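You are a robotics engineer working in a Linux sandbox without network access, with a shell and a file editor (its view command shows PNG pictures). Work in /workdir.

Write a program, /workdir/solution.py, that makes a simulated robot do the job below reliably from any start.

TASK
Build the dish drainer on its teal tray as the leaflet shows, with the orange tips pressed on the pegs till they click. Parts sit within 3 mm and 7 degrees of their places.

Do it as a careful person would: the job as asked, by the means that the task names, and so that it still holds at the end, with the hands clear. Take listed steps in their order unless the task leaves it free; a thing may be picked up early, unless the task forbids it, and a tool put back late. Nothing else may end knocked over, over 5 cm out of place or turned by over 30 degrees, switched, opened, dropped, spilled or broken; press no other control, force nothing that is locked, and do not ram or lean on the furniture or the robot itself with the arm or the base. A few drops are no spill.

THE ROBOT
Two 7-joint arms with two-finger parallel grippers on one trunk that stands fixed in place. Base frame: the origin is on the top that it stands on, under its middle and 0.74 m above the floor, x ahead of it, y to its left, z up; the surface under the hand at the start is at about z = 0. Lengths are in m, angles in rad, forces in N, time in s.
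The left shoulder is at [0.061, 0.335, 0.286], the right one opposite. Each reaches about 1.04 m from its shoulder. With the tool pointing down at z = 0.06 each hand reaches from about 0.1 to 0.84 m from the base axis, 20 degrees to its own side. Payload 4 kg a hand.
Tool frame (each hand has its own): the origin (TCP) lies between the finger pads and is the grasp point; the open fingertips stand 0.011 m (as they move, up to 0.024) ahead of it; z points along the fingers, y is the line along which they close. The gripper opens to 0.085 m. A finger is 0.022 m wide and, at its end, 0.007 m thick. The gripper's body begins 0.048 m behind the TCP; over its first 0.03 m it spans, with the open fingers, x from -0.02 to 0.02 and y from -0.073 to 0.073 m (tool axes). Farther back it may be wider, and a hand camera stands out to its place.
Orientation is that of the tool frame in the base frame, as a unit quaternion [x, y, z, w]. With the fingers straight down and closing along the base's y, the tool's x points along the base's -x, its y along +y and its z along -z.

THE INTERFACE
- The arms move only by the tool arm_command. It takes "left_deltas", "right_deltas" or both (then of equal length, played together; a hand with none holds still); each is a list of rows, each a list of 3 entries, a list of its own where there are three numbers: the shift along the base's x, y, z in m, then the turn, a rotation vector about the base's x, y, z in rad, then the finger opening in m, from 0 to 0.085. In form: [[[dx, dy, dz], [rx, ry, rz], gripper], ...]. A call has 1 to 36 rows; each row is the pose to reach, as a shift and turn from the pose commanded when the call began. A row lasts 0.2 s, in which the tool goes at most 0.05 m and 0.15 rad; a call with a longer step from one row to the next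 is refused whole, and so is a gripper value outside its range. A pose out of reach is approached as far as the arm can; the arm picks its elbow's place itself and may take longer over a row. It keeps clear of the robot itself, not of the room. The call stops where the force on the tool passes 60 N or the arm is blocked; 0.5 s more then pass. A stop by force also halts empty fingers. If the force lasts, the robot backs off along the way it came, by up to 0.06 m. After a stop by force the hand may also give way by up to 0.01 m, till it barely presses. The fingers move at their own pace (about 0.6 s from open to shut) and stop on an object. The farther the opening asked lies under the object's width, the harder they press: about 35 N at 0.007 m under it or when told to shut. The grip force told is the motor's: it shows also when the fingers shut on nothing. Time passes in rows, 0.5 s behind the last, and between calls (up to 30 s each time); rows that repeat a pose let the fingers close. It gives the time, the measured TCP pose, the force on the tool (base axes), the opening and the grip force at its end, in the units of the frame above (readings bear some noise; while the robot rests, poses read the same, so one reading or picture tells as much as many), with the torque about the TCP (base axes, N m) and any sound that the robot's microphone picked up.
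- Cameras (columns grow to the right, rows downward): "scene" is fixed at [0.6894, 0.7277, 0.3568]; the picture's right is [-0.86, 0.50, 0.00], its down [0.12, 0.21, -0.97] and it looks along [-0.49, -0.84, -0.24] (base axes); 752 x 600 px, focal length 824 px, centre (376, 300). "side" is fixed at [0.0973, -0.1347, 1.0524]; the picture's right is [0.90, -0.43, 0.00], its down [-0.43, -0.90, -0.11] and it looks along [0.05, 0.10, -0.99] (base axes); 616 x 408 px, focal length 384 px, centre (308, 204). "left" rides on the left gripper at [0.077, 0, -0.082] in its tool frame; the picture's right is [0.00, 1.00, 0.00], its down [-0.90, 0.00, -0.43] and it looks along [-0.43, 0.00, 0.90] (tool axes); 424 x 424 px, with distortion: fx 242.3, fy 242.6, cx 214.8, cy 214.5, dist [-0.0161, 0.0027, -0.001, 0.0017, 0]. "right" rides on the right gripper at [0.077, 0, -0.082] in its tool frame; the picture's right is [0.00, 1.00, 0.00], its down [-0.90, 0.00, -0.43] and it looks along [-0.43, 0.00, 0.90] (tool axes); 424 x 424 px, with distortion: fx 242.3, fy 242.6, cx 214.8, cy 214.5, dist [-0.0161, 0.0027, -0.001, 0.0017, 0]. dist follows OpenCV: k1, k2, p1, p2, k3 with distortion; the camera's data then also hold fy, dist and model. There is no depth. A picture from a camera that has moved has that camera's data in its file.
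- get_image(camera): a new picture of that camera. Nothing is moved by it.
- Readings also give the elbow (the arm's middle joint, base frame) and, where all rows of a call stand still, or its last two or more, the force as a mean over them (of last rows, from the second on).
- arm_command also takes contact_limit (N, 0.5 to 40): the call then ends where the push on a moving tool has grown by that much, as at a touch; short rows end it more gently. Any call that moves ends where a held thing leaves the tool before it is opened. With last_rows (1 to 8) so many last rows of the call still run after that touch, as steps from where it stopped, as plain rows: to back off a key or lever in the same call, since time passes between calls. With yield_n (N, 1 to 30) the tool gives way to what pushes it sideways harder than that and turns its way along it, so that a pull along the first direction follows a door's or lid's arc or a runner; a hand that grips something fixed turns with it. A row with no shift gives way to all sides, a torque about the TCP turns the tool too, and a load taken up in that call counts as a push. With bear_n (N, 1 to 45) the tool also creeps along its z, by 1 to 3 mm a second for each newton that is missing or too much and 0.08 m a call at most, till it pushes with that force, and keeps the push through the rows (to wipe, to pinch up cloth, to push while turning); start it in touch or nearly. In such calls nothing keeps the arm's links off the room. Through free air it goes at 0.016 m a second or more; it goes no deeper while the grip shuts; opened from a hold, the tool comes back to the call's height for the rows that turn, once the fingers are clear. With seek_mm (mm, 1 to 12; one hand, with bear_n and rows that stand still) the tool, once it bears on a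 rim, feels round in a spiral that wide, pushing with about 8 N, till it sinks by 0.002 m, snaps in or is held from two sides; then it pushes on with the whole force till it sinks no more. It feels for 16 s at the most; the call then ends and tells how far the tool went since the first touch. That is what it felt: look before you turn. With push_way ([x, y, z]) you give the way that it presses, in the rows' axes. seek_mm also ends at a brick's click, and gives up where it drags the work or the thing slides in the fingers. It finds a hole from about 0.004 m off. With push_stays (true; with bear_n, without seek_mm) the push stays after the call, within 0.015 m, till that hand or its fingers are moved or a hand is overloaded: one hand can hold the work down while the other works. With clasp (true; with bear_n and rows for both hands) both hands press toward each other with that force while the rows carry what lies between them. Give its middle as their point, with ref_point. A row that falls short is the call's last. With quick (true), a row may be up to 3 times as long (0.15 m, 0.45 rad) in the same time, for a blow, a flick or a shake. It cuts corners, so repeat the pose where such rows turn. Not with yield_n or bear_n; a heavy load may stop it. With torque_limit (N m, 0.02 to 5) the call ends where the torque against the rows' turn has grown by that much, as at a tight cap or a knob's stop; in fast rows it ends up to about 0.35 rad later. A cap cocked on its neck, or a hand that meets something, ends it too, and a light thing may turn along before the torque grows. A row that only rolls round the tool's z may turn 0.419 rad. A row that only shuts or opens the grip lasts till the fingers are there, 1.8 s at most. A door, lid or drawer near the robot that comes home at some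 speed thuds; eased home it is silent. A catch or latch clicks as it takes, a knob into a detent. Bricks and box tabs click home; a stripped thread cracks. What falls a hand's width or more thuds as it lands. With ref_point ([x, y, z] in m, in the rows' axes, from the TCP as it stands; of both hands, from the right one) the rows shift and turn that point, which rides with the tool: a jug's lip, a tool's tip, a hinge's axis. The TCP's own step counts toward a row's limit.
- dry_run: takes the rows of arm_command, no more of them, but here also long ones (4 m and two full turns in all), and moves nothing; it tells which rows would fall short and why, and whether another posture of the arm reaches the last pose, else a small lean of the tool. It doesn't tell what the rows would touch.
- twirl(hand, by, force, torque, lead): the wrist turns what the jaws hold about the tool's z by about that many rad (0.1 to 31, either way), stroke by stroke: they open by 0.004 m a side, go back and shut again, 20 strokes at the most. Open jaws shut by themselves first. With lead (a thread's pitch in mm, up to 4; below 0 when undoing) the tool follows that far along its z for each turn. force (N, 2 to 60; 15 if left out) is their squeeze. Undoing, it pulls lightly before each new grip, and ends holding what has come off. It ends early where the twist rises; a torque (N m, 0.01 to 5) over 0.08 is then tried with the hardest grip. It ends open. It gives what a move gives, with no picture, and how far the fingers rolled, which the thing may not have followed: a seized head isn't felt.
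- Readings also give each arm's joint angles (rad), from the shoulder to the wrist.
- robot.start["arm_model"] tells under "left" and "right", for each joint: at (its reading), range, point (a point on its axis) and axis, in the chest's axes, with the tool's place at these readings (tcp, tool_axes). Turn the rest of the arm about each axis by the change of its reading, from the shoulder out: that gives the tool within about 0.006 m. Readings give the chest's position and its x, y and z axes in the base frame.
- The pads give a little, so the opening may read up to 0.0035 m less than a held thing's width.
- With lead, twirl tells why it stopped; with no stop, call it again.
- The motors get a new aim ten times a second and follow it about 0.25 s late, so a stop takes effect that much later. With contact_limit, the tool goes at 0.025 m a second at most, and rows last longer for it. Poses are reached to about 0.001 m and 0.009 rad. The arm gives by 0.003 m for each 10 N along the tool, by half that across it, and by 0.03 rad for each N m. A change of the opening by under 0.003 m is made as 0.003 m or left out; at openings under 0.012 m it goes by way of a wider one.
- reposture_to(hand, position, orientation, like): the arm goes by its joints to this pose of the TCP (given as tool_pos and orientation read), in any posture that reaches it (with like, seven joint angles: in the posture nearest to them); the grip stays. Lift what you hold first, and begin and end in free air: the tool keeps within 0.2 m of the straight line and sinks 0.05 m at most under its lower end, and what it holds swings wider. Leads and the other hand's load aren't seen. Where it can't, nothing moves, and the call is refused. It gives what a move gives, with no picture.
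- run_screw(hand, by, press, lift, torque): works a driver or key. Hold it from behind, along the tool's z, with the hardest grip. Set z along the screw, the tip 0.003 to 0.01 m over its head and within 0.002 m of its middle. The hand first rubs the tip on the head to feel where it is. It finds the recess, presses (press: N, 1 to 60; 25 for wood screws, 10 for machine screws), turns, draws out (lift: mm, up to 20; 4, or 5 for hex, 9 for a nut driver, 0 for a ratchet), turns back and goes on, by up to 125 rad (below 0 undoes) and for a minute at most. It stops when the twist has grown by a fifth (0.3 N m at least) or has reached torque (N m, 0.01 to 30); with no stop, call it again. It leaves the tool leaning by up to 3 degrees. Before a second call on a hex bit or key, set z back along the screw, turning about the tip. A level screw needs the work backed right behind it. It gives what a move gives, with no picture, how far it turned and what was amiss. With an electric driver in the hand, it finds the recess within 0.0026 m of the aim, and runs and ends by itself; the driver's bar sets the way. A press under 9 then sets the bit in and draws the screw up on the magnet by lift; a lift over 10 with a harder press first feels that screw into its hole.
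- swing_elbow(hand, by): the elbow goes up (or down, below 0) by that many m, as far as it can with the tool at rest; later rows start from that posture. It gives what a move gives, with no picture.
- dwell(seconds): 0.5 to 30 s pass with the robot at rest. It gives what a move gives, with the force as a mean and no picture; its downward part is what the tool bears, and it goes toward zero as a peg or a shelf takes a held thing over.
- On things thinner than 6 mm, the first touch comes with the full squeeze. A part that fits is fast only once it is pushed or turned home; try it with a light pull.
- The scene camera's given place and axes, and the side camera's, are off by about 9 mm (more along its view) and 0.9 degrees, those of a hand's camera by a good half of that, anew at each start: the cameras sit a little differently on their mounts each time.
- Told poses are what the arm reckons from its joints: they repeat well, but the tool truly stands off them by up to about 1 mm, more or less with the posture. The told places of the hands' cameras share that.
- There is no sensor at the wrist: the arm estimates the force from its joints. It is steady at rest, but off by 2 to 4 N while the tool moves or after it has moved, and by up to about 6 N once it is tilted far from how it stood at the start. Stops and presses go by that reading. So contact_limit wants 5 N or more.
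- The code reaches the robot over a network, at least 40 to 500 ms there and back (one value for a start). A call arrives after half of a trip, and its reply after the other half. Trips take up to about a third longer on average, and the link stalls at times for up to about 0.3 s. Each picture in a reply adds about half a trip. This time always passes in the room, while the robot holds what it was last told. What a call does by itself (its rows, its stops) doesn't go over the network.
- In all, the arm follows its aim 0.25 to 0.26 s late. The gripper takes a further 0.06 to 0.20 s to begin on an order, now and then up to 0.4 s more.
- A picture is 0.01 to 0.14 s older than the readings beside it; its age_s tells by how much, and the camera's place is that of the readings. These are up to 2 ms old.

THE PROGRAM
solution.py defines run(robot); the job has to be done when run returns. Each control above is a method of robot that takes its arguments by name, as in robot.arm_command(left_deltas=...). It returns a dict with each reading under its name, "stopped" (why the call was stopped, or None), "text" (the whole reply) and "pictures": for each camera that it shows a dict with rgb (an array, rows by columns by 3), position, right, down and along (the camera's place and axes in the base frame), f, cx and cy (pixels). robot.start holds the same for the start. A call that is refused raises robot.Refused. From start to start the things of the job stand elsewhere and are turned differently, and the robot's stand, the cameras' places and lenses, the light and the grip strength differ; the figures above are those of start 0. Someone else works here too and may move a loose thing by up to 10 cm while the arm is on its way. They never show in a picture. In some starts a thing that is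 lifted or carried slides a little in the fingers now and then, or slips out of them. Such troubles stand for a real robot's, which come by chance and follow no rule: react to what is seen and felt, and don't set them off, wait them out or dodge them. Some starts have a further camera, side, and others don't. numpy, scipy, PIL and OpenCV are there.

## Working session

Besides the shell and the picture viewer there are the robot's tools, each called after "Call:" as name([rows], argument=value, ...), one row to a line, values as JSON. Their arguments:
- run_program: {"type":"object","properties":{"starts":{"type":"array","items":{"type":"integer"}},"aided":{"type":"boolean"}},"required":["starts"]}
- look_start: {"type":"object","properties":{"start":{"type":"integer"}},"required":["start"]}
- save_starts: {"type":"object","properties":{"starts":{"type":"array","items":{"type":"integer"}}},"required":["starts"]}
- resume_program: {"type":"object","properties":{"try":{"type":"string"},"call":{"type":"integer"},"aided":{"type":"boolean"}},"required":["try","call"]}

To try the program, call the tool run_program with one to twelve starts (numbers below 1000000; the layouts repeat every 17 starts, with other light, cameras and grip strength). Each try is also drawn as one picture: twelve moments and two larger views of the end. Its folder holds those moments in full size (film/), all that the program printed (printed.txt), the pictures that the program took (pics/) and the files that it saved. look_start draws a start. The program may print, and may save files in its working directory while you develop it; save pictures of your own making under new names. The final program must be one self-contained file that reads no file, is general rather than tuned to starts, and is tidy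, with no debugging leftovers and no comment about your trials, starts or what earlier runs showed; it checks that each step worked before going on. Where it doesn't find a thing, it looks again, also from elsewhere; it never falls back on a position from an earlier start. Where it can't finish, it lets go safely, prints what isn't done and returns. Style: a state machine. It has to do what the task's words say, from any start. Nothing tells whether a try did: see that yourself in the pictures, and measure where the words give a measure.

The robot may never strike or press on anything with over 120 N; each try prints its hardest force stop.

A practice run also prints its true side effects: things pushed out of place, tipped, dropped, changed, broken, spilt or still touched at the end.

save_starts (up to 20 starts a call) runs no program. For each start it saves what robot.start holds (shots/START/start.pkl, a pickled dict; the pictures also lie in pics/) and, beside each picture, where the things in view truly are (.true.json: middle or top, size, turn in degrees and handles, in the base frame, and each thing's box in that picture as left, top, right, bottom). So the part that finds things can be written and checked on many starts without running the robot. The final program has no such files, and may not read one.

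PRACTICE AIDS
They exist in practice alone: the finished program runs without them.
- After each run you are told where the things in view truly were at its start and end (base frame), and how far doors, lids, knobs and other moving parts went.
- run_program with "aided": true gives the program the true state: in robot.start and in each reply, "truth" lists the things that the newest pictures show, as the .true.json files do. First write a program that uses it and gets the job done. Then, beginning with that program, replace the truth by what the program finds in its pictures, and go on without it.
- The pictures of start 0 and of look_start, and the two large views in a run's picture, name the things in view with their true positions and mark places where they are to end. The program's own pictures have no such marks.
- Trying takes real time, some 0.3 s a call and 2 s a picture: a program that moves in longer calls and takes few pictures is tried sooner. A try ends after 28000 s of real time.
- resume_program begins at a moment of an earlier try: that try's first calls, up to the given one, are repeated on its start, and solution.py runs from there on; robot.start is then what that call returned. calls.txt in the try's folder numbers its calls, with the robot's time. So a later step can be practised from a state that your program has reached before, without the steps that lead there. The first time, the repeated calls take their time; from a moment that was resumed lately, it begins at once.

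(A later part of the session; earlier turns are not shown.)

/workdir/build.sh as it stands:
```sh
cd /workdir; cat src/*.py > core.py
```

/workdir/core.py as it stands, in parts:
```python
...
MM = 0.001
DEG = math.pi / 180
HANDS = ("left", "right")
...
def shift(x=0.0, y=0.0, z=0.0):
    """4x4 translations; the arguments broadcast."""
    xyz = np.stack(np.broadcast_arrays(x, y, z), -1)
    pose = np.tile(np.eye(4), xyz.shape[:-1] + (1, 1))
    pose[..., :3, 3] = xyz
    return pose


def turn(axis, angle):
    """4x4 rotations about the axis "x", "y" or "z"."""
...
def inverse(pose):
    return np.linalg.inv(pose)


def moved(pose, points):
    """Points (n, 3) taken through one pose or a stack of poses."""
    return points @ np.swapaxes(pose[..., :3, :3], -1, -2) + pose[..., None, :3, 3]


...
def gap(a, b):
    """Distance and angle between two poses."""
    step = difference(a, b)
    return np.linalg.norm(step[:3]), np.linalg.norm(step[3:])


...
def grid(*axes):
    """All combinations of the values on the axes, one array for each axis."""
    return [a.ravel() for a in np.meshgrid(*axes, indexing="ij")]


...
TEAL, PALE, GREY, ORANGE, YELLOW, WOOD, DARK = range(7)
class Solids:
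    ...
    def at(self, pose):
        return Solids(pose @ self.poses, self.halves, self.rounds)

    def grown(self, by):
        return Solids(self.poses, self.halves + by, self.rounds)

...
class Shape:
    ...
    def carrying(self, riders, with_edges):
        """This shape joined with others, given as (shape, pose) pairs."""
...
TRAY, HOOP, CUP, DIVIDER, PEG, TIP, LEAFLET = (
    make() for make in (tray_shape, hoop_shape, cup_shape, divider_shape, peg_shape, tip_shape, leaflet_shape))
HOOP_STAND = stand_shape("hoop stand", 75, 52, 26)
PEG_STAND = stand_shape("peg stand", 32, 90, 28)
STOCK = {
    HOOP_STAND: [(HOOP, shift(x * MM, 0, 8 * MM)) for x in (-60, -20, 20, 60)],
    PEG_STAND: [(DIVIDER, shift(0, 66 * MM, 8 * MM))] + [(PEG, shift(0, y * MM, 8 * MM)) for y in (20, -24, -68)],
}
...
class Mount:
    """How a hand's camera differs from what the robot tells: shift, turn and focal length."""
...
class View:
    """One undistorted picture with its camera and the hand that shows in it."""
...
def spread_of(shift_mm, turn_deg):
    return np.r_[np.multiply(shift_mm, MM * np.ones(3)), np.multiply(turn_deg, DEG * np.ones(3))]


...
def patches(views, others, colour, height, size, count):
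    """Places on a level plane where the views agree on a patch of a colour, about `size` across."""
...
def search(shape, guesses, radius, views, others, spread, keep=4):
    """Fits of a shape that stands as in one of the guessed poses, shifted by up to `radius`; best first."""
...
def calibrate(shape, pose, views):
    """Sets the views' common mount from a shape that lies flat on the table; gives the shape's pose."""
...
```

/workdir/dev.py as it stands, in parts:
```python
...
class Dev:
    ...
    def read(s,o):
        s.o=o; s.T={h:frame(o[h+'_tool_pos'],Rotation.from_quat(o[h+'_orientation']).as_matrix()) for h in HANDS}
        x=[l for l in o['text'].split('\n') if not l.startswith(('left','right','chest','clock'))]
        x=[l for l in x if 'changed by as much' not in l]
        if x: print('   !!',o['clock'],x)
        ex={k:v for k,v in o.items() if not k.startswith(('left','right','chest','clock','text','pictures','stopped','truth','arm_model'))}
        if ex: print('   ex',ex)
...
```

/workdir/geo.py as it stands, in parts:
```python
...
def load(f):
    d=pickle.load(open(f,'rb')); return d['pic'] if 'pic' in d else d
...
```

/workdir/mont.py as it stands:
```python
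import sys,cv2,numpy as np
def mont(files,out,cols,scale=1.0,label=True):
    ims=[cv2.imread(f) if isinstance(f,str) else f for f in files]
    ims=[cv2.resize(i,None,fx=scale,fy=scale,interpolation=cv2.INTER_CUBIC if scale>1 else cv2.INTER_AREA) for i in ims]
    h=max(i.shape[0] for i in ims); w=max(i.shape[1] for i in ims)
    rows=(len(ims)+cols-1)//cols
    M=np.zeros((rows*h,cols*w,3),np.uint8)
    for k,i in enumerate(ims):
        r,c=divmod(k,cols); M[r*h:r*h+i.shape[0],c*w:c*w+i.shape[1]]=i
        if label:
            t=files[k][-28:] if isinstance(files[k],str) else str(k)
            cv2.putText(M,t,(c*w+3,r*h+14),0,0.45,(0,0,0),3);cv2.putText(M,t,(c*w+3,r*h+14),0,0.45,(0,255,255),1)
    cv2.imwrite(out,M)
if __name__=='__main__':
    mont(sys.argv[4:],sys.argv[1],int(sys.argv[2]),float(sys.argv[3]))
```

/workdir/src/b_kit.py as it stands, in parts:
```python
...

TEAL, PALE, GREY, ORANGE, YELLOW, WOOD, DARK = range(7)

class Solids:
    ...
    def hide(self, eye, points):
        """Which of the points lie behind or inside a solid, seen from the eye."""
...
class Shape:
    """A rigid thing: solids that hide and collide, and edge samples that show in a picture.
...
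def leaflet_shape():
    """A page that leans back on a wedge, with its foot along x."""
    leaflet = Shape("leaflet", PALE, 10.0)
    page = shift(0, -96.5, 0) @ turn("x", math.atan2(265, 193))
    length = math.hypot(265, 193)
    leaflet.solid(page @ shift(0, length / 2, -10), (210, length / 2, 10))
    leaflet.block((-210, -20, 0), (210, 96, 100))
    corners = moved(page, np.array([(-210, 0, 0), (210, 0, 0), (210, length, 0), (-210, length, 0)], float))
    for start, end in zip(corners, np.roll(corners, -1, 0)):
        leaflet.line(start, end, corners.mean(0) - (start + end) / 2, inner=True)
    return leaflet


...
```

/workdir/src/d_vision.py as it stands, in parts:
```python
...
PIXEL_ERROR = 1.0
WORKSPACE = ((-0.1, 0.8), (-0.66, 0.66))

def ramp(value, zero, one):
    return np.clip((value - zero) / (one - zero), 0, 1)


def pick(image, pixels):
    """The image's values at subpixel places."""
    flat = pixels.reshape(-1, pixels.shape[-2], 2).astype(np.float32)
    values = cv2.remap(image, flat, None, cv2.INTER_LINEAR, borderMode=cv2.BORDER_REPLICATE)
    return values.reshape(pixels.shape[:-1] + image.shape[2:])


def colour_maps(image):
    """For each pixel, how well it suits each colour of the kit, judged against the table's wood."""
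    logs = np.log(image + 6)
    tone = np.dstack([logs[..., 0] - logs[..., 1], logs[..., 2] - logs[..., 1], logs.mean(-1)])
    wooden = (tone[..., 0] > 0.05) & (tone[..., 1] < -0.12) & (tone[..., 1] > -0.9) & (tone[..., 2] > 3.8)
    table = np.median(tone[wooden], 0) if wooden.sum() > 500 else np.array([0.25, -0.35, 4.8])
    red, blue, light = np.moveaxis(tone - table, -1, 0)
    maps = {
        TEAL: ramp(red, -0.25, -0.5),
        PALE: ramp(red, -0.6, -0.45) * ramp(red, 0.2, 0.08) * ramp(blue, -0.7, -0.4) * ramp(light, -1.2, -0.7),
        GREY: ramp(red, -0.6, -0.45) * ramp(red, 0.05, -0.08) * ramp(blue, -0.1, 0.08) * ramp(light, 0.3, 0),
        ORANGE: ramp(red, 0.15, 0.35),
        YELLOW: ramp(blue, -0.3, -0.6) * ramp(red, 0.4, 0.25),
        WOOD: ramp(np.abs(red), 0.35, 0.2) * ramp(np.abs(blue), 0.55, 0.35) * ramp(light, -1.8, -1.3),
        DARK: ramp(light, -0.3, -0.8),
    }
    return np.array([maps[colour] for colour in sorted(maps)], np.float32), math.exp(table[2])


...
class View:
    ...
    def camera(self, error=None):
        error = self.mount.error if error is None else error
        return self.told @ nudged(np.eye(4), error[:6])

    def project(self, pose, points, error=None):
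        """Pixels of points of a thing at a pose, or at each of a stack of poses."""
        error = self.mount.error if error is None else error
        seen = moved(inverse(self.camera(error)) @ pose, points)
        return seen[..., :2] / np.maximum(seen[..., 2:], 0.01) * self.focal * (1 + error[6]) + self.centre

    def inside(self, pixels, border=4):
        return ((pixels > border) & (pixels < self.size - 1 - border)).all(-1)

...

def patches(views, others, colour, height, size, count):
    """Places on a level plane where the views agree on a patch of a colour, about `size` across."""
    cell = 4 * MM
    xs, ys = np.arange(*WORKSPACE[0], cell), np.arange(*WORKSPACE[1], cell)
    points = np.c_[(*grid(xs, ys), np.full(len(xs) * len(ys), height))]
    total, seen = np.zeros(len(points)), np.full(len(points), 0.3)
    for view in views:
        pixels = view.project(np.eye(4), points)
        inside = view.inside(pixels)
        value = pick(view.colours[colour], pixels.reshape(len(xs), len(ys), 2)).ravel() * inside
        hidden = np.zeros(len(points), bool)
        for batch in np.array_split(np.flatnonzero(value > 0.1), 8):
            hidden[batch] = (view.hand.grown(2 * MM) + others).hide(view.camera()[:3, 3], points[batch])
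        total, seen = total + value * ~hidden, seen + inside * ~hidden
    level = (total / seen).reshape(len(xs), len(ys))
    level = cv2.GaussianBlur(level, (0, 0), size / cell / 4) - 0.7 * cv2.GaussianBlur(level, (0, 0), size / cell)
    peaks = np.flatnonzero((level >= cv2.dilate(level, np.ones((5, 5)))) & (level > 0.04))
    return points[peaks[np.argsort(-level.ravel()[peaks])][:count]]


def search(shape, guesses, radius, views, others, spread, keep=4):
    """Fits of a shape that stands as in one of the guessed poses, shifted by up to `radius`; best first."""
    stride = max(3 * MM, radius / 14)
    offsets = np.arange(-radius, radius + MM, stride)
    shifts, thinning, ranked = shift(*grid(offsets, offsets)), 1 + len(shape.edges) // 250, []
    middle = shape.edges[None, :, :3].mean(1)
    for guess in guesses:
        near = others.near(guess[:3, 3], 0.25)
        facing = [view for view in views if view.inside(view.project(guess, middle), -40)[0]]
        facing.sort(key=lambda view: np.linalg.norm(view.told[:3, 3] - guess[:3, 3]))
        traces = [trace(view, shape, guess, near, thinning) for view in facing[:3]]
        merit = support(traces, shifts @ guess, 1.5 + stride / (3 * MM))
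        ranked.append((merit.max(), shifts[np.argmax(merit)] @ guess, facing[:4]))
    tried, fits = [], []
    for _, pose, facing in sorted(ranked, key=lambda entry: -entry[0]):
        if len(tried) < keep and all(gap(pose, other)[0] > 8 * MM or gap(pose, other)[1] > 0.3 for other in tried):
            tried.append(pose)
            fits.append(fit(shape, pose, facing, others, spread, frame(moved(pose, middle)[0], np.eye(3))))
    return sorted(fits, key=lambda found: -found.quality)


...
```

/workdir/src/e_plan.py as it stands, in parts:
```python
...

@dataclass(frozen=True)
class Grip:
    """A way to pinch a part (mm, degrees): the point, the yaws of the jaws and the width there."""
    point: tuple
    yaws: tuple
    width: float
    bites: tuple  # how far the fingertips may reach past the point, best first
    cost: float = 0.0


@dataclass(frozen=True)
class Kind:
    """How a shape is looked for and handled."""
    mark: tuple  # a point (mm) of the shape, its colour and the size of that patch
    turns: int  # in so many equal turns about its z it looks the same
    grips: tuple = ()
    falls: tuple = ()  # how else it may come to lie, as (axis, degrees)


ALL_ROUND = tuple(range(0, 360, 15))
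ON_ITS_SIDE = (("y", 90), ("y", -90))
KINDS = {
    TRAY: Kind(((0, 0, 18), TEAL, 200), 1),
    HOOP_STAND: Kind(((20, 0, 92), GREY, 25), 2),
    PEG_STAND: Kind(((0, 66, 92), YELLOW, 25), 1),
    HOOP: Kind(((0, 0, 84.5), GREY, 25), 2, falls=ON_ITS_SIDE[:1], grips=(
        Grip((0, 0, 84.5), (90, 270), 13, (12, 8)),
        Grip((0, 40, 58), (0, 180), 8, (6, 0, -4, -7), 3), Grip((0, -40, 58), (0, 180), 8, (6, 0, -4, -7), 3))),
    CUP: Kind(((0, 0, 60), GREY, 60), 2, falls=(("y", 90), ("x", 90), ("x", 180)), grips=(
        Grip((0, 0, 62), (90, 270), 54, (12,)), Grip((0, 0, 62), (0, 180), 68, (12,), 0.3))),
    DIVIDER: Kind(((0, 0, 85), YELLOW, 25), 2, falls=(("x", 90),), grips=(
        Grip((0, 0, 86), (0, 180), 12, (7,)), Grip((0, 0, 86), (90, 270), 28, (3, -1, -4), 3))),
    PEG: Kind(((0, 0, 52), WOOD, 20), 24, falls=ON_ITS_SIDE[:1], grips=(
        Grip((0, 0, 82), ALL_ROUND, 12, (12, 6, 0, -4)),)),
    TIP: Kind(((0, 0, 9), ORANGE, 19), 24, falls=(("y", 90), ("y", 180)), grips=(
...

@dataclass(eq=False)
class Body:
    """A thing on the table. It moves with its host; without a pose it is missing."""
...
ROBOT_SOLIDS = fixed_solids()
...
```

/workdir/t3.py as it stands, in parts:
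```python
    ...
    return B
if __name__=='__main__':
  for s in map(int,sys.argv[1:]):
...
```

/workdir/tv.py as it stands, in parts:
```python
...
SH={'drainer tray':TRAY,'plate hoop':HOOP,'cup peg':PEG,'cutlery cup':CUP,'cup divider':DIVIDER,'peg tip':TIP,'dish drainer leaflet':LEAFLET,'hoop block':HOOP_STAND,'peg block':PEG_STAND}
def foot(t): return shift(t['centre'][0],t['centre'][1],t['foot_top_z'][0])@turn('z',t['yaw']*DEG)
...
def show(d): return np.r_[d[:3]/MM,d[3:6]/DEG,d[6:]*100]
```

```bash
cd /workdir && cat > rp.py <<'E'
from tv import *
import sys
def calls(run):
    f=open(f'runs/{run}/calls.pkl','rb'); L=[]
    while True:
        try: n,kw,o=pickle.load(f)
        except Exception: return L
        if isinstance(o,dict):
            for p in o['pictures'].values(): p['rgb']=cv2.imdecode(np.frombuffer(p['rgb'],np.uint8),1)
        L.append((n,kw,o))
def views(run,M=None):
    M=M or {h:Mount() for h in HANDS}; V=[]; w={h:0.085 for h in HANDS}
    for i,(n,kw,o) in enumerate(calls(run)):
        if not isinstance(o,dict): continue
        for h in HANDS: w[h]=o.get(h+'_width',w[h])
        if n=='get_image':
            h=kw['camera']; v=View(o['pictures'][h],M[h],w[h]); v.h=h; v.rgb=o['pictures'][h]['rgb']; v.i=i
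            v.truth=[(SH[t['name']],foot(t),t) for t in o.get('truth') or [] if t['name'] in SH]; v.all=o.get('truth'); V.append(v)
    return V,M
E
python - <<'E'
import sys; sys.path.insert(0,'/workdir')
from rp import *
ims=[]
for r in ('009_start8','009_start15'):
    V,M=views(r); ims+=[v.rgb[...,::-1] for v in V[:6]]
    print({t['name']:(t['centre'],t['size'],t['yaw']) for v in V for t in v.all if t['name'] not in SH})
print([(n,list(o)) for n,kw,o in calls(r) if n=='get_image'][0])
mont(ims,'v/m1.png',4,1.0)
E
```

```text
{'trivet frame': ([0.23, -0.59, 0.01], [0.196, 0.172, 0.02], -90.0), 'tile shard': ([0.347, -0.416, 0.007], [0.054, 0.063, 0.014], -100.0)}
{'tile shard': ([0.27, -0.421, 0.007], [0.048, 0.052, 0.014], -94.0), 'soap pump': ([0.435, 0.755, 0.079], [0.023, 0.023, 0.135], -90.0), 'brush head': ([0.23, 0.755, 0.024], [0.044, 0.044, 0.048], -90.0)}
('get_image', ['stopped', 'text', 'taken', 'truth', 'pictures'])
```

View /workdir/v/m1.png

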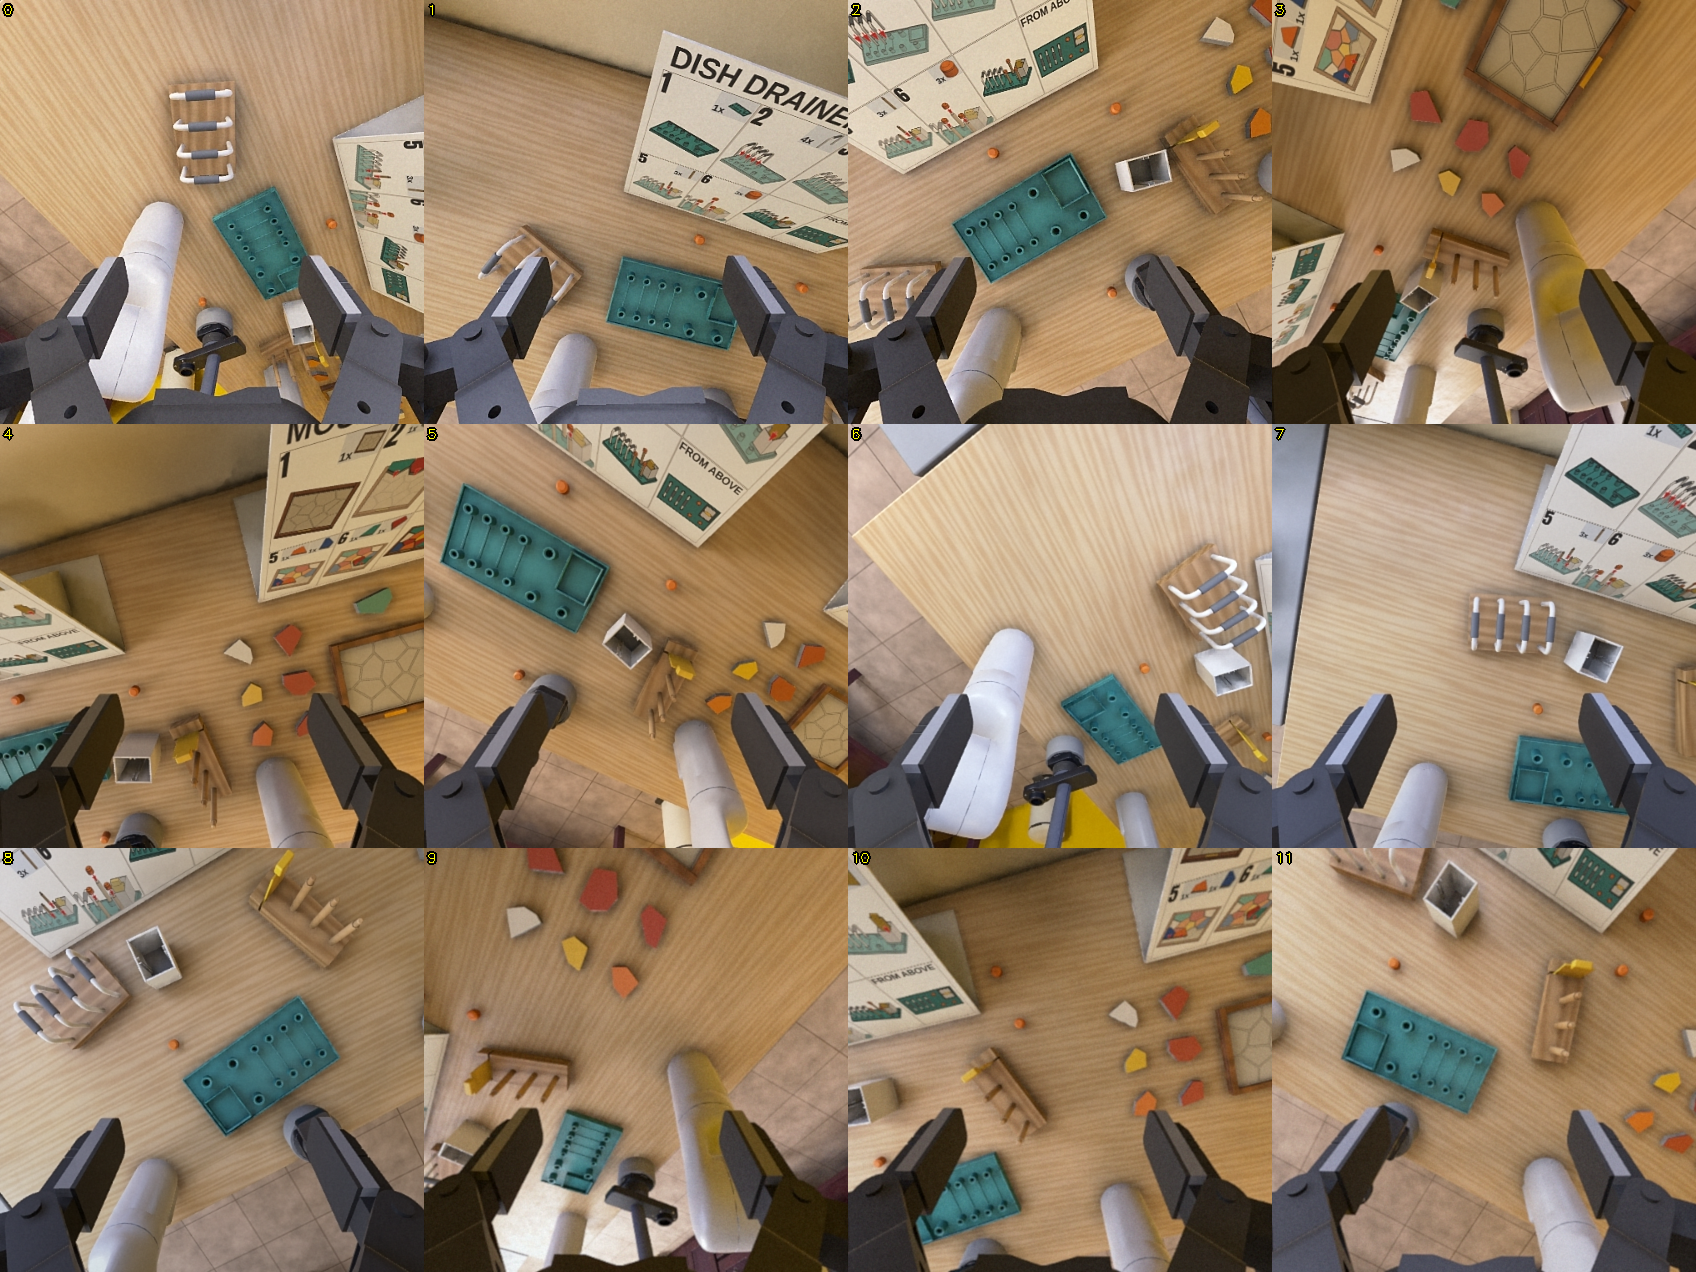

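```bash
cd /workdir && cat > src/g_table.py <<'E'


# ---------------------------------------------------------------- what is on the table

def rests(shape, fallen):
    """The poses in which a shape may rest on the table, each with its mark over the origin."""
    kind, skin = KINDS[shape], shape.solids.skin(10 * MM)
    for axis, degrees in (("z", 0),) + (kind.falls if fallen else ()):
        lying = turn(axis, degrees * DEG)
        mark = moved(lying, np.array([kind.mark]) * MM)[0]
        floor = moved(lying, skin)[:, 2].min()
        yaws = np.arange(0, 360 / (1 if degrees % 180 else kind.turns), 15) if kind.yaws is None else kind.yaws
        yield turn("z", np.radians(yaws)) @ shift(-mark[0], -mark[1], -floor) @ lying, mark[2] - floor


class Table:
    """The things that have been found, and how they ride on each other."""

    def __init__(self):
        self.bodies = []

    def add(self, shape, pose, host=None):
        body = Body(shape, pose, host)
        self.bodies.append(body)
        for part, place in STOCK.get(shape, ()):
            self.add(part, pose @ place, body)
        return body

    def having(self, shape):
        return [body for body in self.bodies if body.shape is shape]

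    def riders(self, body):
        """Everything that moves along with a body."""
        direct = [other for other in self.bodies if other.host is body]
        return direct + [rider for other in direct for rider in self.riders(other)]

    def solids(self, *without):
        return sum((body.shape.solids.at(body.pose) for body in self.bodies
                    if body.pose is not None and body not in without), ROBOT_SOLIDS)

    def move(self, body, pose):
        for rider in self.riders(body):
            rider.pose = pose @ inverse(body.pose) @ rider.pose
        body.pose = pose

    def discover(self, shape, views, count, fallen=False):
        """Fits of up to `count` things of a shape that stand free anywhere in the views, best first."""
        kind, others, fits = KINDS[shape], self.solids().grown(MM), []
        whole = shape.carrying(STOCK.get(shape, ()), True)
        for poses, height in rests(shape, fallen):
            for spot in patches(views, others, kind.colour, height, kind.patch * MM, count + 4):
                fits += search(whole, shift(*spot[:2]) @ poses, kind.doubt * MM, views, others, spread_of((6, 6, 3), (0.7, 0.7, 5)), 2)
        return sorted(fits, key=lambda found: -found.quality)
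E
python - <<'E'
p='/workdir/src/e_plan.py'; s=open(p).read()
old=s[s.index("@dataclass(frozen=True)\nclass Kind"):s.index("@dataclass(eq=False)\nclass Body")]
new='''@dataclass(frozen=True)
class Kind:
    """How a shape is looked for and handled (mm, degrees)."""
    mark: tuple  # the middle of a patch that shows from above
    colour: int
    patch: float  # how wide that patch is
    doubt: float  # how far from the mark it may seem to lie
    turns: int  # in so many equal turns about its z the shape looks the same
    falls: tuple = ()  # how else it may come to lie, as (axis, degrees)
    grips: tuple = ()
    yaws: tuple = None  # its headings, where they aren't free


ALL_ROUND = tuple(range(0, 360, 15))
KINDS = {
    TRAY: Kind((0, 0, 18), TEAL, 200, 36, 1),
    LEAFLET: Kind((0, 0, 132), PALE, 300, 120, 1, yaws=tuple(range(-114, -65, 6))),
    HOOP_STAND: Kind((0, 0, 92), GREY, 80, 45, 2),
    PEG_STAND: Kind((0, 66, 92), YELLOW, 25, 15, 1),
    HOOP: Kind((0, 0, 84.5), GREY, 25, 15, 2, (("y", 90),), (
        Grip((0, 0, 84.5), (90, 270), 13, (12, 8)),
        Grip((0, 40, 58), (0, 180), 8, (6, 0, -4, -7), 3), Grip((0, -40, 58), (0, 180), 8, (6, 0, -4, -7), 3))),
    CUP: Kind((0, 0, 55), GREY, 70, 24, 2, (("y", 90), ("x", 90), ("x", 180)), (
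        Grip((0, 0, 62), (90, 270), 54, (12,)), Grip((0, 0, 62), (0, 180), 68, (12,), 0.3))),
    DIVIDER: Kind((0, 0, 60), YELLOW, 40, 24, 2, (("x", 90),), (
        Grip((0, 0, 86), (0, 180), 12, (7,)), Grip((0, 0, 86), (90, 270), 28, (3, -1, -4), 3))),
    PEG: Kind((0, 0, 52), WOOD, 20, 24, 24, (("y", 90),), (
        Grip((0, 0, 82), ALL_ROUND, 12, (12, 6, 0, -4)),)),
    TIP: Kind((0, 0, 9), ORANGE, 19, 6, 24, (("y", 90), ("y", 180)), (
        Grip((0, 0, 8), ALL_ROUND, 19, (5.5, 4, 2.5, 1, -0.5, -2)),)),
}


'''
s=s.replace(old,new); open(p,'w').write(s)
E
sh build.sh; cat > t6.py <<'E'
from rp import *
def truths(V):
    T={}
    for v in V:
        for s,p,t in v.truth: T[(t['name'],tuple(t['centre']))]=(s,p)
    return list(T.values())
def rep(shape,fits,T,n):
    out=[]
    for f in fits[:n]:
        c=[p for s,p in T if s is shape]
        if not c: out.append(f'? q{f.quality:.2f} {f.pose[:2,3]}'); continue
        p=min(c,key=lambda p:gap(p,f.pose)[0]); d,a=gap(f.pose,p); a=math.degrees(a); k=KINDS[shape].turns; a=abs((a+180/k)%(360/k)-180/k)
        out.append(f'{d*1000:.1f}/{a:.0f} q{f.quality:.2f} s{f.shown:.0f}'+(f' {f.pose[:2,3]}' if d>0.1 and shape is LEAFLET else ''))
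    return ' | '.join(out)
if __name__=='__main__':
  for s in sys.argv[1:]:
    V,M=views('009_start'+s); T=truths(V); tb=Table(); print('==',s)
    t=time.time(); F=tb.discover(TRAY,V[:6],1); print('tray',rep(TRAY,F,T,3),round(time.time()-t,1)); tb.add(TRAY,F[0].pose)
    t=time.time(); F=tb.discover(LEAFLET,V[:6],1); print('leaf',rep(LEAFLET,F,T,5),round(time.time()-t,1))
E
python t6.py 1 8 15
```

```text
== 1
tray 29.5/0 q0.25 s732 | 35.6/0 q0.19 s781 | 79.2/179 q0.14 s758 6.6
leaf 6.2/1 q0.65 s103 | 7.4/1 q0.64 s103 | 403.6/1 q0.30 s111 [ 0.15 -0.1 ] | 295.2/24 q0.30 s101 [ 0.47 -0.35] | 411.6/10 q0.28 s107 [ 0.18 -0.23] 3.2
== 8
tray 5.8/1 q0.50 s917 | 15.3/179 q0.24 s892 | 376.4/58 q0.07 s526 5.1
leaf 15.0/1 q0.61 s109 | 15.2/1 q0.61 s109 | 387.8/2 q0.33 s85 [0.13 0.11] | 411.8/6 q0.31 s97 [ 0.13 -0.06] | 403.4/0 q0.31 s106 [ 0.15 -0.08] 3.2
== 15
tray 2.9/1 q0.44 s731 | 3.0/1 q0.44 s731 | 527.7/157 q0.08 s364 3.7
leaf ? q0.29 [ 0.39 -0.33] | ? q0.25 [0.48 0.31] | ? q0.24 [0.48 0.35] | ? q0.24 [0.48 0.28] | ? q0.24 [0.07 0.16] 2.5
```

```bash
cd /workdir && cat > t7.py <<'E'
from t6 import *
for s in sys.argv[1:]:
    V,M=views('009_start'+s); T=truths(V); tb=Table(); out=[]
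    for shape in (TRAY,LEAFLET,HOOP_STAND,PEG_STAND,CUP,TIP):
        k=KINDS[shape]; t=time.time(); P=patches(V[:6] if shape in (TRAY,LEAFLET) else V,tb.solids(),k.colour,k.mark[2]*MM,k.patch*MM,12)
        for s2,p in T:
            if s2 is shape:
                m=moved(p,np.array([k.mark])*MM)[0]; d=np.linalg.norm(P-m,axis=1); out.append(f'{shape.name[:5]} #{d.argmin()} {d.min()*1000:.0f}')
                if shape is not TIP: tb.add(shape,p)
    print(s,' | '.join(out),round(time.time()-t,1))
E
python t7.py 1 2 4 5 7 8 9 11 12 13 14 15
python - <<'E'
import sys; sys.path.insert(0,'/workdir')
from rp import *
ims=[]
for r,i in (('009_start15',2),('009_start15',4),('009_start8',5)):
    V,M=views(r); v=V[i]; ims+=[v.rgb[...,::-1]]+[cv2.cvtColor((v.colours[c]*255).astype(np.uint8),cv2.COLOR_GRAY2BGR) for c in (PALE,GREY,ORANGE,YELLOW)]
mont(ims,'v/m1.png',5,0.75)
E
```

```text
1 tray #1 67 | leafl #3 143 | hoop  #3 314 | cup #1 18 | tip #0 1 | tip #3 5 | tip #1 2 0.1
2 tray #0 38 | leafl #2 112 | hoop  #11 211 | peg s #1 2 | cup #0 9 | tip #7 4 | tip #5 4 | tip #3 6 0.1
4 tray #0 66 | leafl #0 270 | hoop  #5 254 | peg s #0 7 | cup #0 14 | tip #3 3 | tip #1 2 | tip #0 4 0.2
5 tray #0 39 | leafl #0 258 | hoop  #7 56 | peg s #0 11 | cup #2 13 | tip #0 4 | tip #1 4 | tip #2 9 0.2
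7 tray #0 11 | leafl #0 325 | hoop  #9 312 | peg s #2 2 | cup #1 21 | tip #0 3 | tip #1 3 | tip #2 3 0.1
8 tray #0 33 | leafl #2 89 | hoop  #9 209 | peg s #0 2 | cup #1 13 | tip #4 4 | tip #0 2 | tip #2 4 0.2
9 tray #0 70 | leafl #1 350 | hoop  #10 47 | peg s #0 3 | cup #1 11 | tip #1 3 | tip #2 4 | tip #0 2 0.2
11 tray #0 60 | leafl #1 285 | hoop  #8 273 | peg s #0 4 | cup #1 23 | tip #1 1 | tip #0 3 | tip #2 1 0.1
12 tray #0 39 | leafl #0 320 | hoop  #7 278 | peg s #0 2 | cup #3 12 | tip #2 3 | tip #0 2 | tip #1 1 0.1
13 tray #0 48 | leafl #1 310 | hoop  #10 59 | peg s #0 5 | cup #0 13 | tip #8 4 | tip #0 1 | tip #2 3 0.2
14 tray #0 66 | leafl #0 320 | hoop  #9 197 | peg s #0 0 | cup #0 1 | tip #0 1 | tip #1 0 | tip #3 1 0.1
15 tray #0 8 | hoop  #10 110 | peg s #0 6 | cup #4 19 | tip #1 2 | tip #0 0 | tip #3 2 0.1
```

View /workdir/v/m1.png

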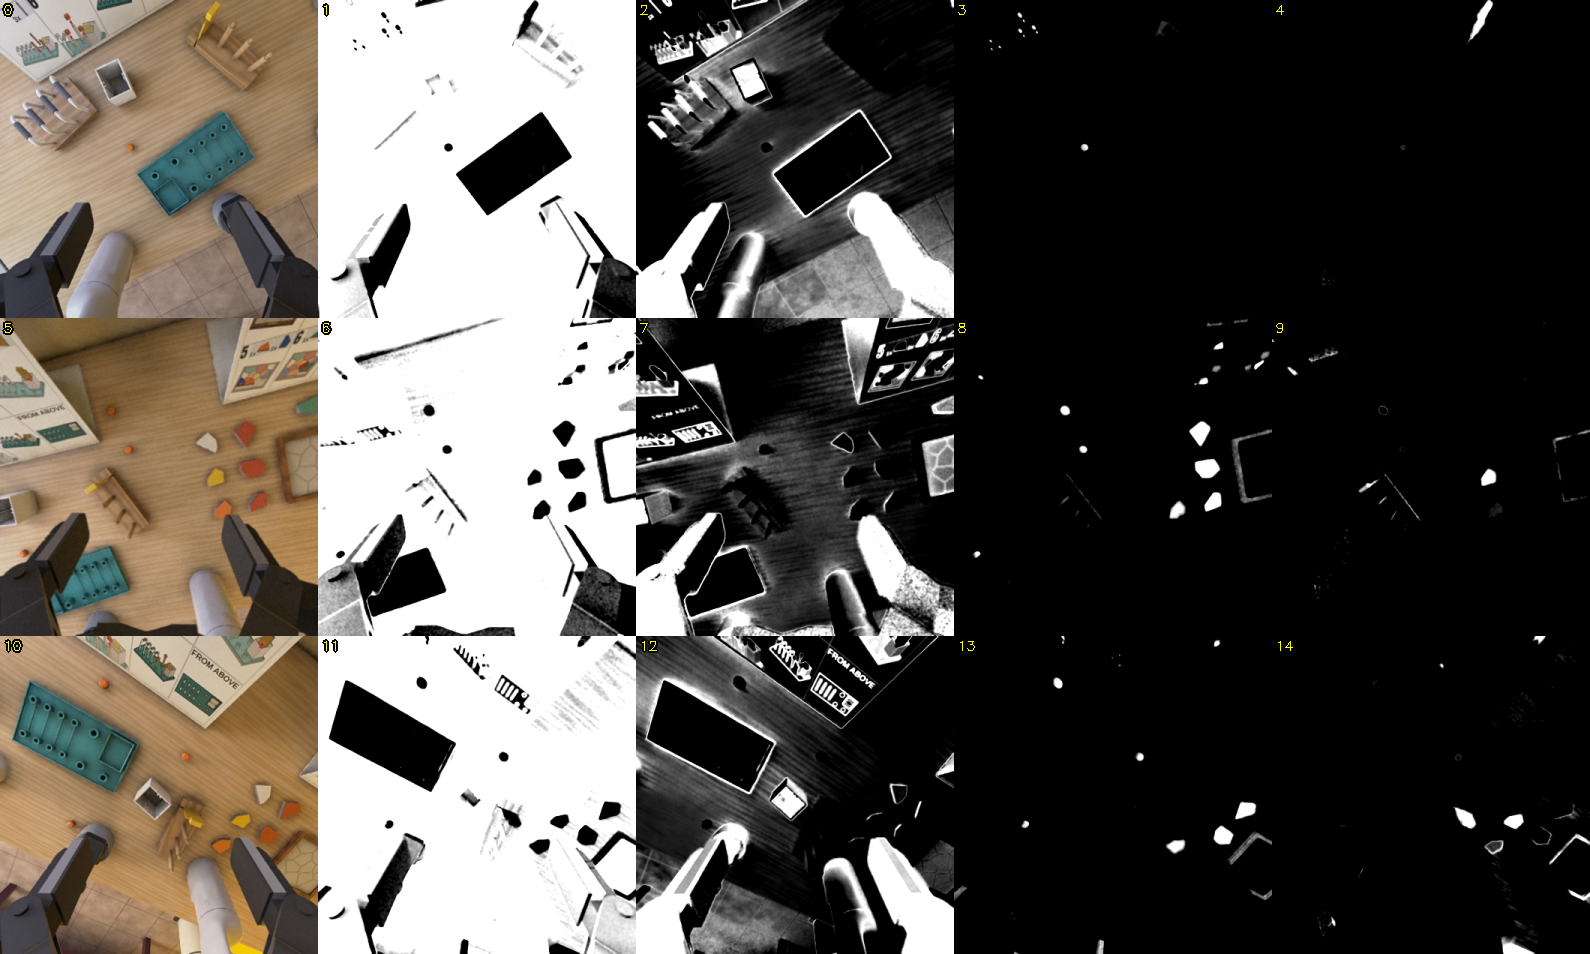

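```bash
cd /workdir && python - <<'E'
p='/workdir/src/d_vision.py'; s=open(p).read()
old=s[s.index("def patches("):s.index("def search(")]
new='''def patches(views, others, colour, height, size, count):
    """Places on a level plane where the views agree on a patch of a colour, about `size` across."""
    cell = min(size / 4, 15 * MM)
    xs, ys = np.arange(*WORKSPACE[0], cell), np.arange(*WORKSPACE[1], cell)
    points = np.c_[(*grid(xs, ys), np.full(len(xs) * len(ys), height))]
    pixels = [view.project(np.eye(4), points).reshape(len(xs), len(ys), 2) for view in views]
    seen = np.array([view.inside(places).ravel() for view, places in zip(views, pixels)])
    values = seen * [pick(view.colours[colour], places).ravel() for view, places in zip(views, pixels)]
    coloured = values.sum(0) > 0.15 * seen.sum(0)
    for view, shows in zip(views, seen):
        for batch in np.array_split(np.flatnonzero(shows & coloured), 4):
            shows[batch] = ~(view.hand.grown(2 * MM) + others).hide(view.camera()[:3, 3], points[batch])
    level = ((values * seen).sum(0) / (seen.sum(0) + 0.3)).reshape(len(xs), len(ys))
    level = cv2.GaussianBlur(level, (0, 0), size / cell / 4) - 0.7 * cv2.GaussianBlur(level, (0, 0), size / cell)
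    peaks = np.flatnonzero((level >= cv2.dilate(level, np.ones((5, 5)))) & (level > 0.04))
    return points[peaks[np.argsort(-level.ravel()[peaks])][:count]]


'''
s=s.replace(old,new)
s=s.replace("        ORANGE: ramp(red, 0.15, 0.35),","        WHITE: ramp(red, -0.6, -0.45) * ramp(red, 0.02, -0.06) * ramp(blue, 0.02, 0.15) * ramp(light, -0.3, 0),\n        ORANGE: ramp(red, 0.15, 0.35),")
s=s.replace("WORKSPACE = ((-0.1, 0.8), (-0.66, 0.66))","WORKSPACE = ((-0.1, 0.76), (-0.72, 0.72))")
open(p,'w').write(s)
p='/workdir/src/b_kit.py'; s=open(p).read()
s=s.replace("TEAL, PALE, GREY, ORANGE, YELLOW, WOOD, DARK = range(7)","TEAL, PALE, GREY, WHITE, ORANGE, YELLOW, WOOD, DARK = range(8)").replace('Shape("leaflet", PALE, 10.0)','Shape("leaflet", WHITE, 10.0)')
open(p,'w').write(s)
p='/workdir/src/e_plan.py'; s=open(p).read()
s=s.replace("Kind((0, 0, 132), PALE, 300, 120,","Kind((0, 0, 132), WHITE, 300, 150,").replace("Kind((0, 0, 92), GREY, 80, 45, 2)","Kind((20, 0, 92), GREY, 25, 15, 2)")
open(p,'w').write(s)
E
sh build.sh; sed -i 's/m=moved(p,np.array(\[k.mark\])\*MM)\[0\]; d=np.linalg.norm(P-m,axis=1)/m=moved(p,np.array([k.mark])*MM)[0]; d=np.linalg.norm(P-m,axis=1); d=np.minimum(d,np.linalg.norm(P-moved(p@turn("z",math.pi),np.array([k.mark])*MM)[0],axis=1)) if k.turns==2 else d/' t7.py; python t7.py 1 2 4 5 7 8 9 11 12 13 14 15
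```

```text
1 tray #0 8 | leafl #0 57 | hoop  #3 9 | cup #4 15 | tip #2 3 | tip #6 8 | tip #0 2 0.1
2 tray #0 4 | leafl #0 77 | hoop  #11 305 | peg s #0 1 | cup #1 14 | tip #11 4 | tip #1 6 | tip #9 7 0.1
4 tray #0 6 | leafl #0 98 | hoop  #5 8 | peg s #0 5 | cup #0 16 | tip #7 2 | tip #2 2 | tip #0 6 0.1
5 tray #0 12 | leafl #1 93 | hoop  #7 38 | peg s #0 8 | cup #2 14 | tip #0 2 | tip #3 2 | tip #4 8 0.1
7 tray #0 8 | leafl #0 73 | hoop  #4 37 | peg s #1 3 | cup #2 14 | tip #5 6 | tip #3 4 | tip #8 2 0.1
8 tray #0 14 | leafl #0 78 | hoop  #8 39 | peg s #0 7 | cup #1 16 | tip #1 361 | tip #0 1 | tip #1 3 0.1
9 tray #0 9 | leafl #1 99 | hoop  #7 3 | peg s #0 8 | cup #3 14 | tip #0 1 | tip #2 3 | tip #1 3 0.1
11 tray #0 11 | leafl #0 61 | hoop  #0 33 | peg s #0 7 | cup #7 22 | tip #2 3 | tip #0 5 | tip #1 5 0.1
12 tray #0 12 | leafl #4 74 | hoop  #3 35 | peg s #0 5 | cup #4 9 | tip #2 2 | tip #0 2 | tip #1 1 0.1
13 tray #0 10 | leafl #0 76 | hoop  #4 287 | peg s #0 5 | cup #0 15 | tip #7 5 | tip #1 4 | tip #0 3 0.1
14 tray #0 8 | leafl #0 73 | hoop  #5 40 | peg s #0 3 | cup #1 4 | tip #0 2 | tip #1 3 | tip #2 5 0.1
15 tray #0 12 | hoop  #9 45 | peg s #0 3 | cup #5 25 | tip #1 2 | tip #0 4 | tip #5 3 0.1
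```

```bash
cd /workdir && cat > t8.py <<'E'
from t6 import *
for s in sys.argv[1:]:
    V,M=views('009_start'+s); T=truths(V); tb=Table(); print('==',s)
    t=time.time(); F=tb.discover(TRAY,V[:6],1); print(' tray',rep(TRAY,F,T,2),round(time.time()-t,1),end=' || '); tray=tb.add(TRAY,F[0].pose)
    t=time.time(); F=tb.discover(LEAFLET,V[:6],2); 
    G=[]
    for f in F:
        if all(gap(f.pose,g.pose)[0]>0.3 for g in G): G.append(f)
    print('leaf',rep(LEAFLET,G,T,3),round(time.time()-t,1))
    for f in G[:2]:
        if f.quality>0.4: tb.add(LEAFLET,f.pose)
    for h,vs in (('right',V[6:11]),('left',V[11:16])):
        t=time.time(); f=calibrate(TRAY,tray.pose,vs); tb.move(tray,f.pose); print('  cal',show(M[h].error).round(1),rep(TRAY,[f],T,1),end='')
    print()
    pickle.dump(({h:M[h].error for h in HANDS},[(b.shape.name,b.pose) for b in tb.bodies]),open(f'v/cal{s}.pkl','wb'))
E
(python t8.py 1 2 4 5 7 8 > v/o1.txt &  python t8.py 9 11 12 13 14 15 > v/o2.txt; wait); cat v/o1.txt v/o2.txt
```

```text
== 1
 tray 5.7/0 q0.41 s744 | 11.3/180 q0.19 s742 3.2 || leaf 14.7/1 q0.56 s63 | 661.3/12 q0.13 s19 [0.31 0.55] | 657.9/2 q0.13 s20 [-0.04  0.23] 1.8
  cal [ 2.1 -1.1  0.  -0.1  0.  -0.2  0.3] 5.1/0 q0.73 s1  cal [ 2.5 -7.6 -2.1  0.2  0.1  0.1  0.2] 5.1/0 q0.71 s1
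== 2
 tray 7.9/1 q0.29 s852 | 7.9/180 q0.17 s804 4.8 || leaf 11.7/1 q0.77 s59 | 756.1/8 q0.53 s24 [ 0.55 -0.64] | 643.1/26 q0.13 s18 [-0.07  0.02] 1.4
  cal [-0.1 -3.5 -3.4  0.5  0.2  0.  -0.7] 5.5/1 q0.68 s1  cal [ 0.4  3.5  4.1 -0.1  0.2  0.5  0.4] 5.4/0 q0.66 s1
== 4
 tray 5.1/1 q0.42 s766 | 1.9/180 q0.19 s723 3.3 || leaf 11.8/1 q0.57 s66 | 629.5/12 q0.43 s27 [ 0.47 -0.65] | 466.6/17 q0.13 s67 [ 0.09 -0.13] 1.8
  cal [-1.4  1.8  0.5  0.1 -0.   0.2 -0.5] 5.0/1 q0.72 s1  cal [ 3.9  6.  -1.1 -0.3  0.1 -0.2 -0.7] 5.1/1 q0.69 s1
== 5
 tray 5.8/1 q0.50 s925 | 5.8/1 q0.50 s925 5.0 || leaf 686.7/8 q0.61 s23 [ 0.58 -0.64] | 10.2/1 q0.61 s69 | 740.8/15 q0.11 s21 [ 0.01 -0.49] 1.9
  cal [-1.6  1.8 -5.   0.5 -0.2 -0.3 -0.4] 5.2/1 q0.67 s1  cal [-3.1 -0.3 -2.   0.3  0.3 -0.5 -0.2] 5.1/1 q0.73 s1
== 7
 tray 10.2/1 q0.42 s734 | 10.5/180 q0.21 s774 4.3 || leaf 663.7/3 q0.47 s28 [ 0.42 -0.67] | 8.9/1 q0.47 s132 | 611.2/21 q0.16 s20 [-0.1   0.09] 1.9
  cal [  5.5   5.3 -14.3   0.1   0.1   0.   -1.1] 9.4/1 q0.67 s1  cal [ 1.4  2.6  1.7  0.2 -0.5 -0.  -0.4] 9.3/1 q0.58 s1
== 8
 tray 5.8/1 q0.50 s917 | 16.0/179 q0.24 s892 4.4 || leaf 14.8/0 q0.67 s69 | 690.5/4 q0.65 s47 [ 0.53 -0.59] | 594.3/21 q0.12 s16 [-0.07  0.23] 1.0
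  cal [ 0.1 -0.8  5.2  0.1  0.  -0.2  0. ] 0.9/1 q0.71 s1  cal [-0.9  3.1 -4.5  0.4  0.9 -0.4 -0.2] 0.9/1 q0.74 s1
== 9
 tray 5.4/1 q0.61 s721 | 9.3/180 q0.32 s788 3.9 || leaf 8.4/1 q0.74 s61 | 682.3/3 q0.42 s27 [ 0.46 -0.64] | 598.4/7 q0.19 s22 [-0.03  0.12] 1.7
  cal [ 1.2  7.8  3.9  0.9 -0.2  0.5 -0.6] 4.9/1 q0.72 s1  cal [-2.2  0.3 -2.6 -0.   0.2 -0.5 -1. ] 4.6/1 q0.71 s1
== 11
 tray 7.7/1 q0.44 s746 | 9.7/180 q0.29 s767 4.2 || leaf 11.1/1 q0.68 s57 | 773.6/1 q0.39 s25 [ 0.53 -0.65] | 604.9/5 q0.21 s29 [0.06 0.43] 1.6
  cal [ 2.6 -5.1 -2.  -0.3  0.2  0.5 -0.1] 5.7/1 q0.69 s1  cal [-2.  -1.1 -0.8  0.8 -0.5 -0.4  0.2] 5.4/1 q0.65 s1
== 12
 tray 3.8/2 q0.42 s848 | 9.7/180 q0.24 s881 3.1 || leaf 12.1/0 q0.36 s49 | 803.2/3 q0.31 s7 [ 0.01 -0.6 ] | 737.3/8 q0.16 s20 [-0.04  0.25] 1.3
  cal [ 3.2 -0.1 -8.1 -0.6 -0.   0.1 -0.6] 3.1/2 q0.63 s1  cal [-2.6  3.   3.9  1.   0.4 -0.5 -0.1] 3.1/2 q0.63 s1
== 13
 tray 6.1/1 q0.44 s899 | 8.2/180 q0.20 s905 4.8 || leaf 10.9/0 q0.75 s60 | 693.9/1 q0.63 s26 [ 0.58 -0.59] | 366.1/18 q0.11 s81 [0.22 0.2 ] 1.7
  cal [  0.3   4.7 -10.8   0.5  -0.1  -0.4  -1.7] 5.7/1 q0.68 s1  cal [-0.8  3.9 -2.1  0.7  0.  -0.2 -1. ] 5.6/1 q0.67 s1
== 14
 tray 7.8/1 q0.45 s722 | 5.8/180 q0.26 s767 4.0 || leaf 12.4/1 q0.47 s65 | 442.2/8 q0.19 s89 [0.48 0.39] | 739.7/1 q0.16 s8 [ 0.02 -0.59] 2.1
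  cal [ 1.1  1.7  0.6  0.1  0.1 -0.1  0.5] 6.4/1 q0.68 s1  cal [1.2 0.4 7.8 0.7 0.  0.1 0.3] 6.5/1 q0.67 s1
== 15
 tray 3.0/1 q0.44 s731 | 7.2/179 q0.19 s731 3.6 || leaf ? q0.65 [0.62 0.05] | ? q0.35 [ 0.52 -0.65] | ? q0.12 [-0.17  0.2 ] 1.6
  cal [ 3.6  1.6  3.1  0.5 -0.3 -0.1 -0.5] 0.8/1 q0.65 s1  cal [ 1.2  0.3  4.1  1.  -0.4  0.7  0.1] 1.9/1 q0.73 s1
```

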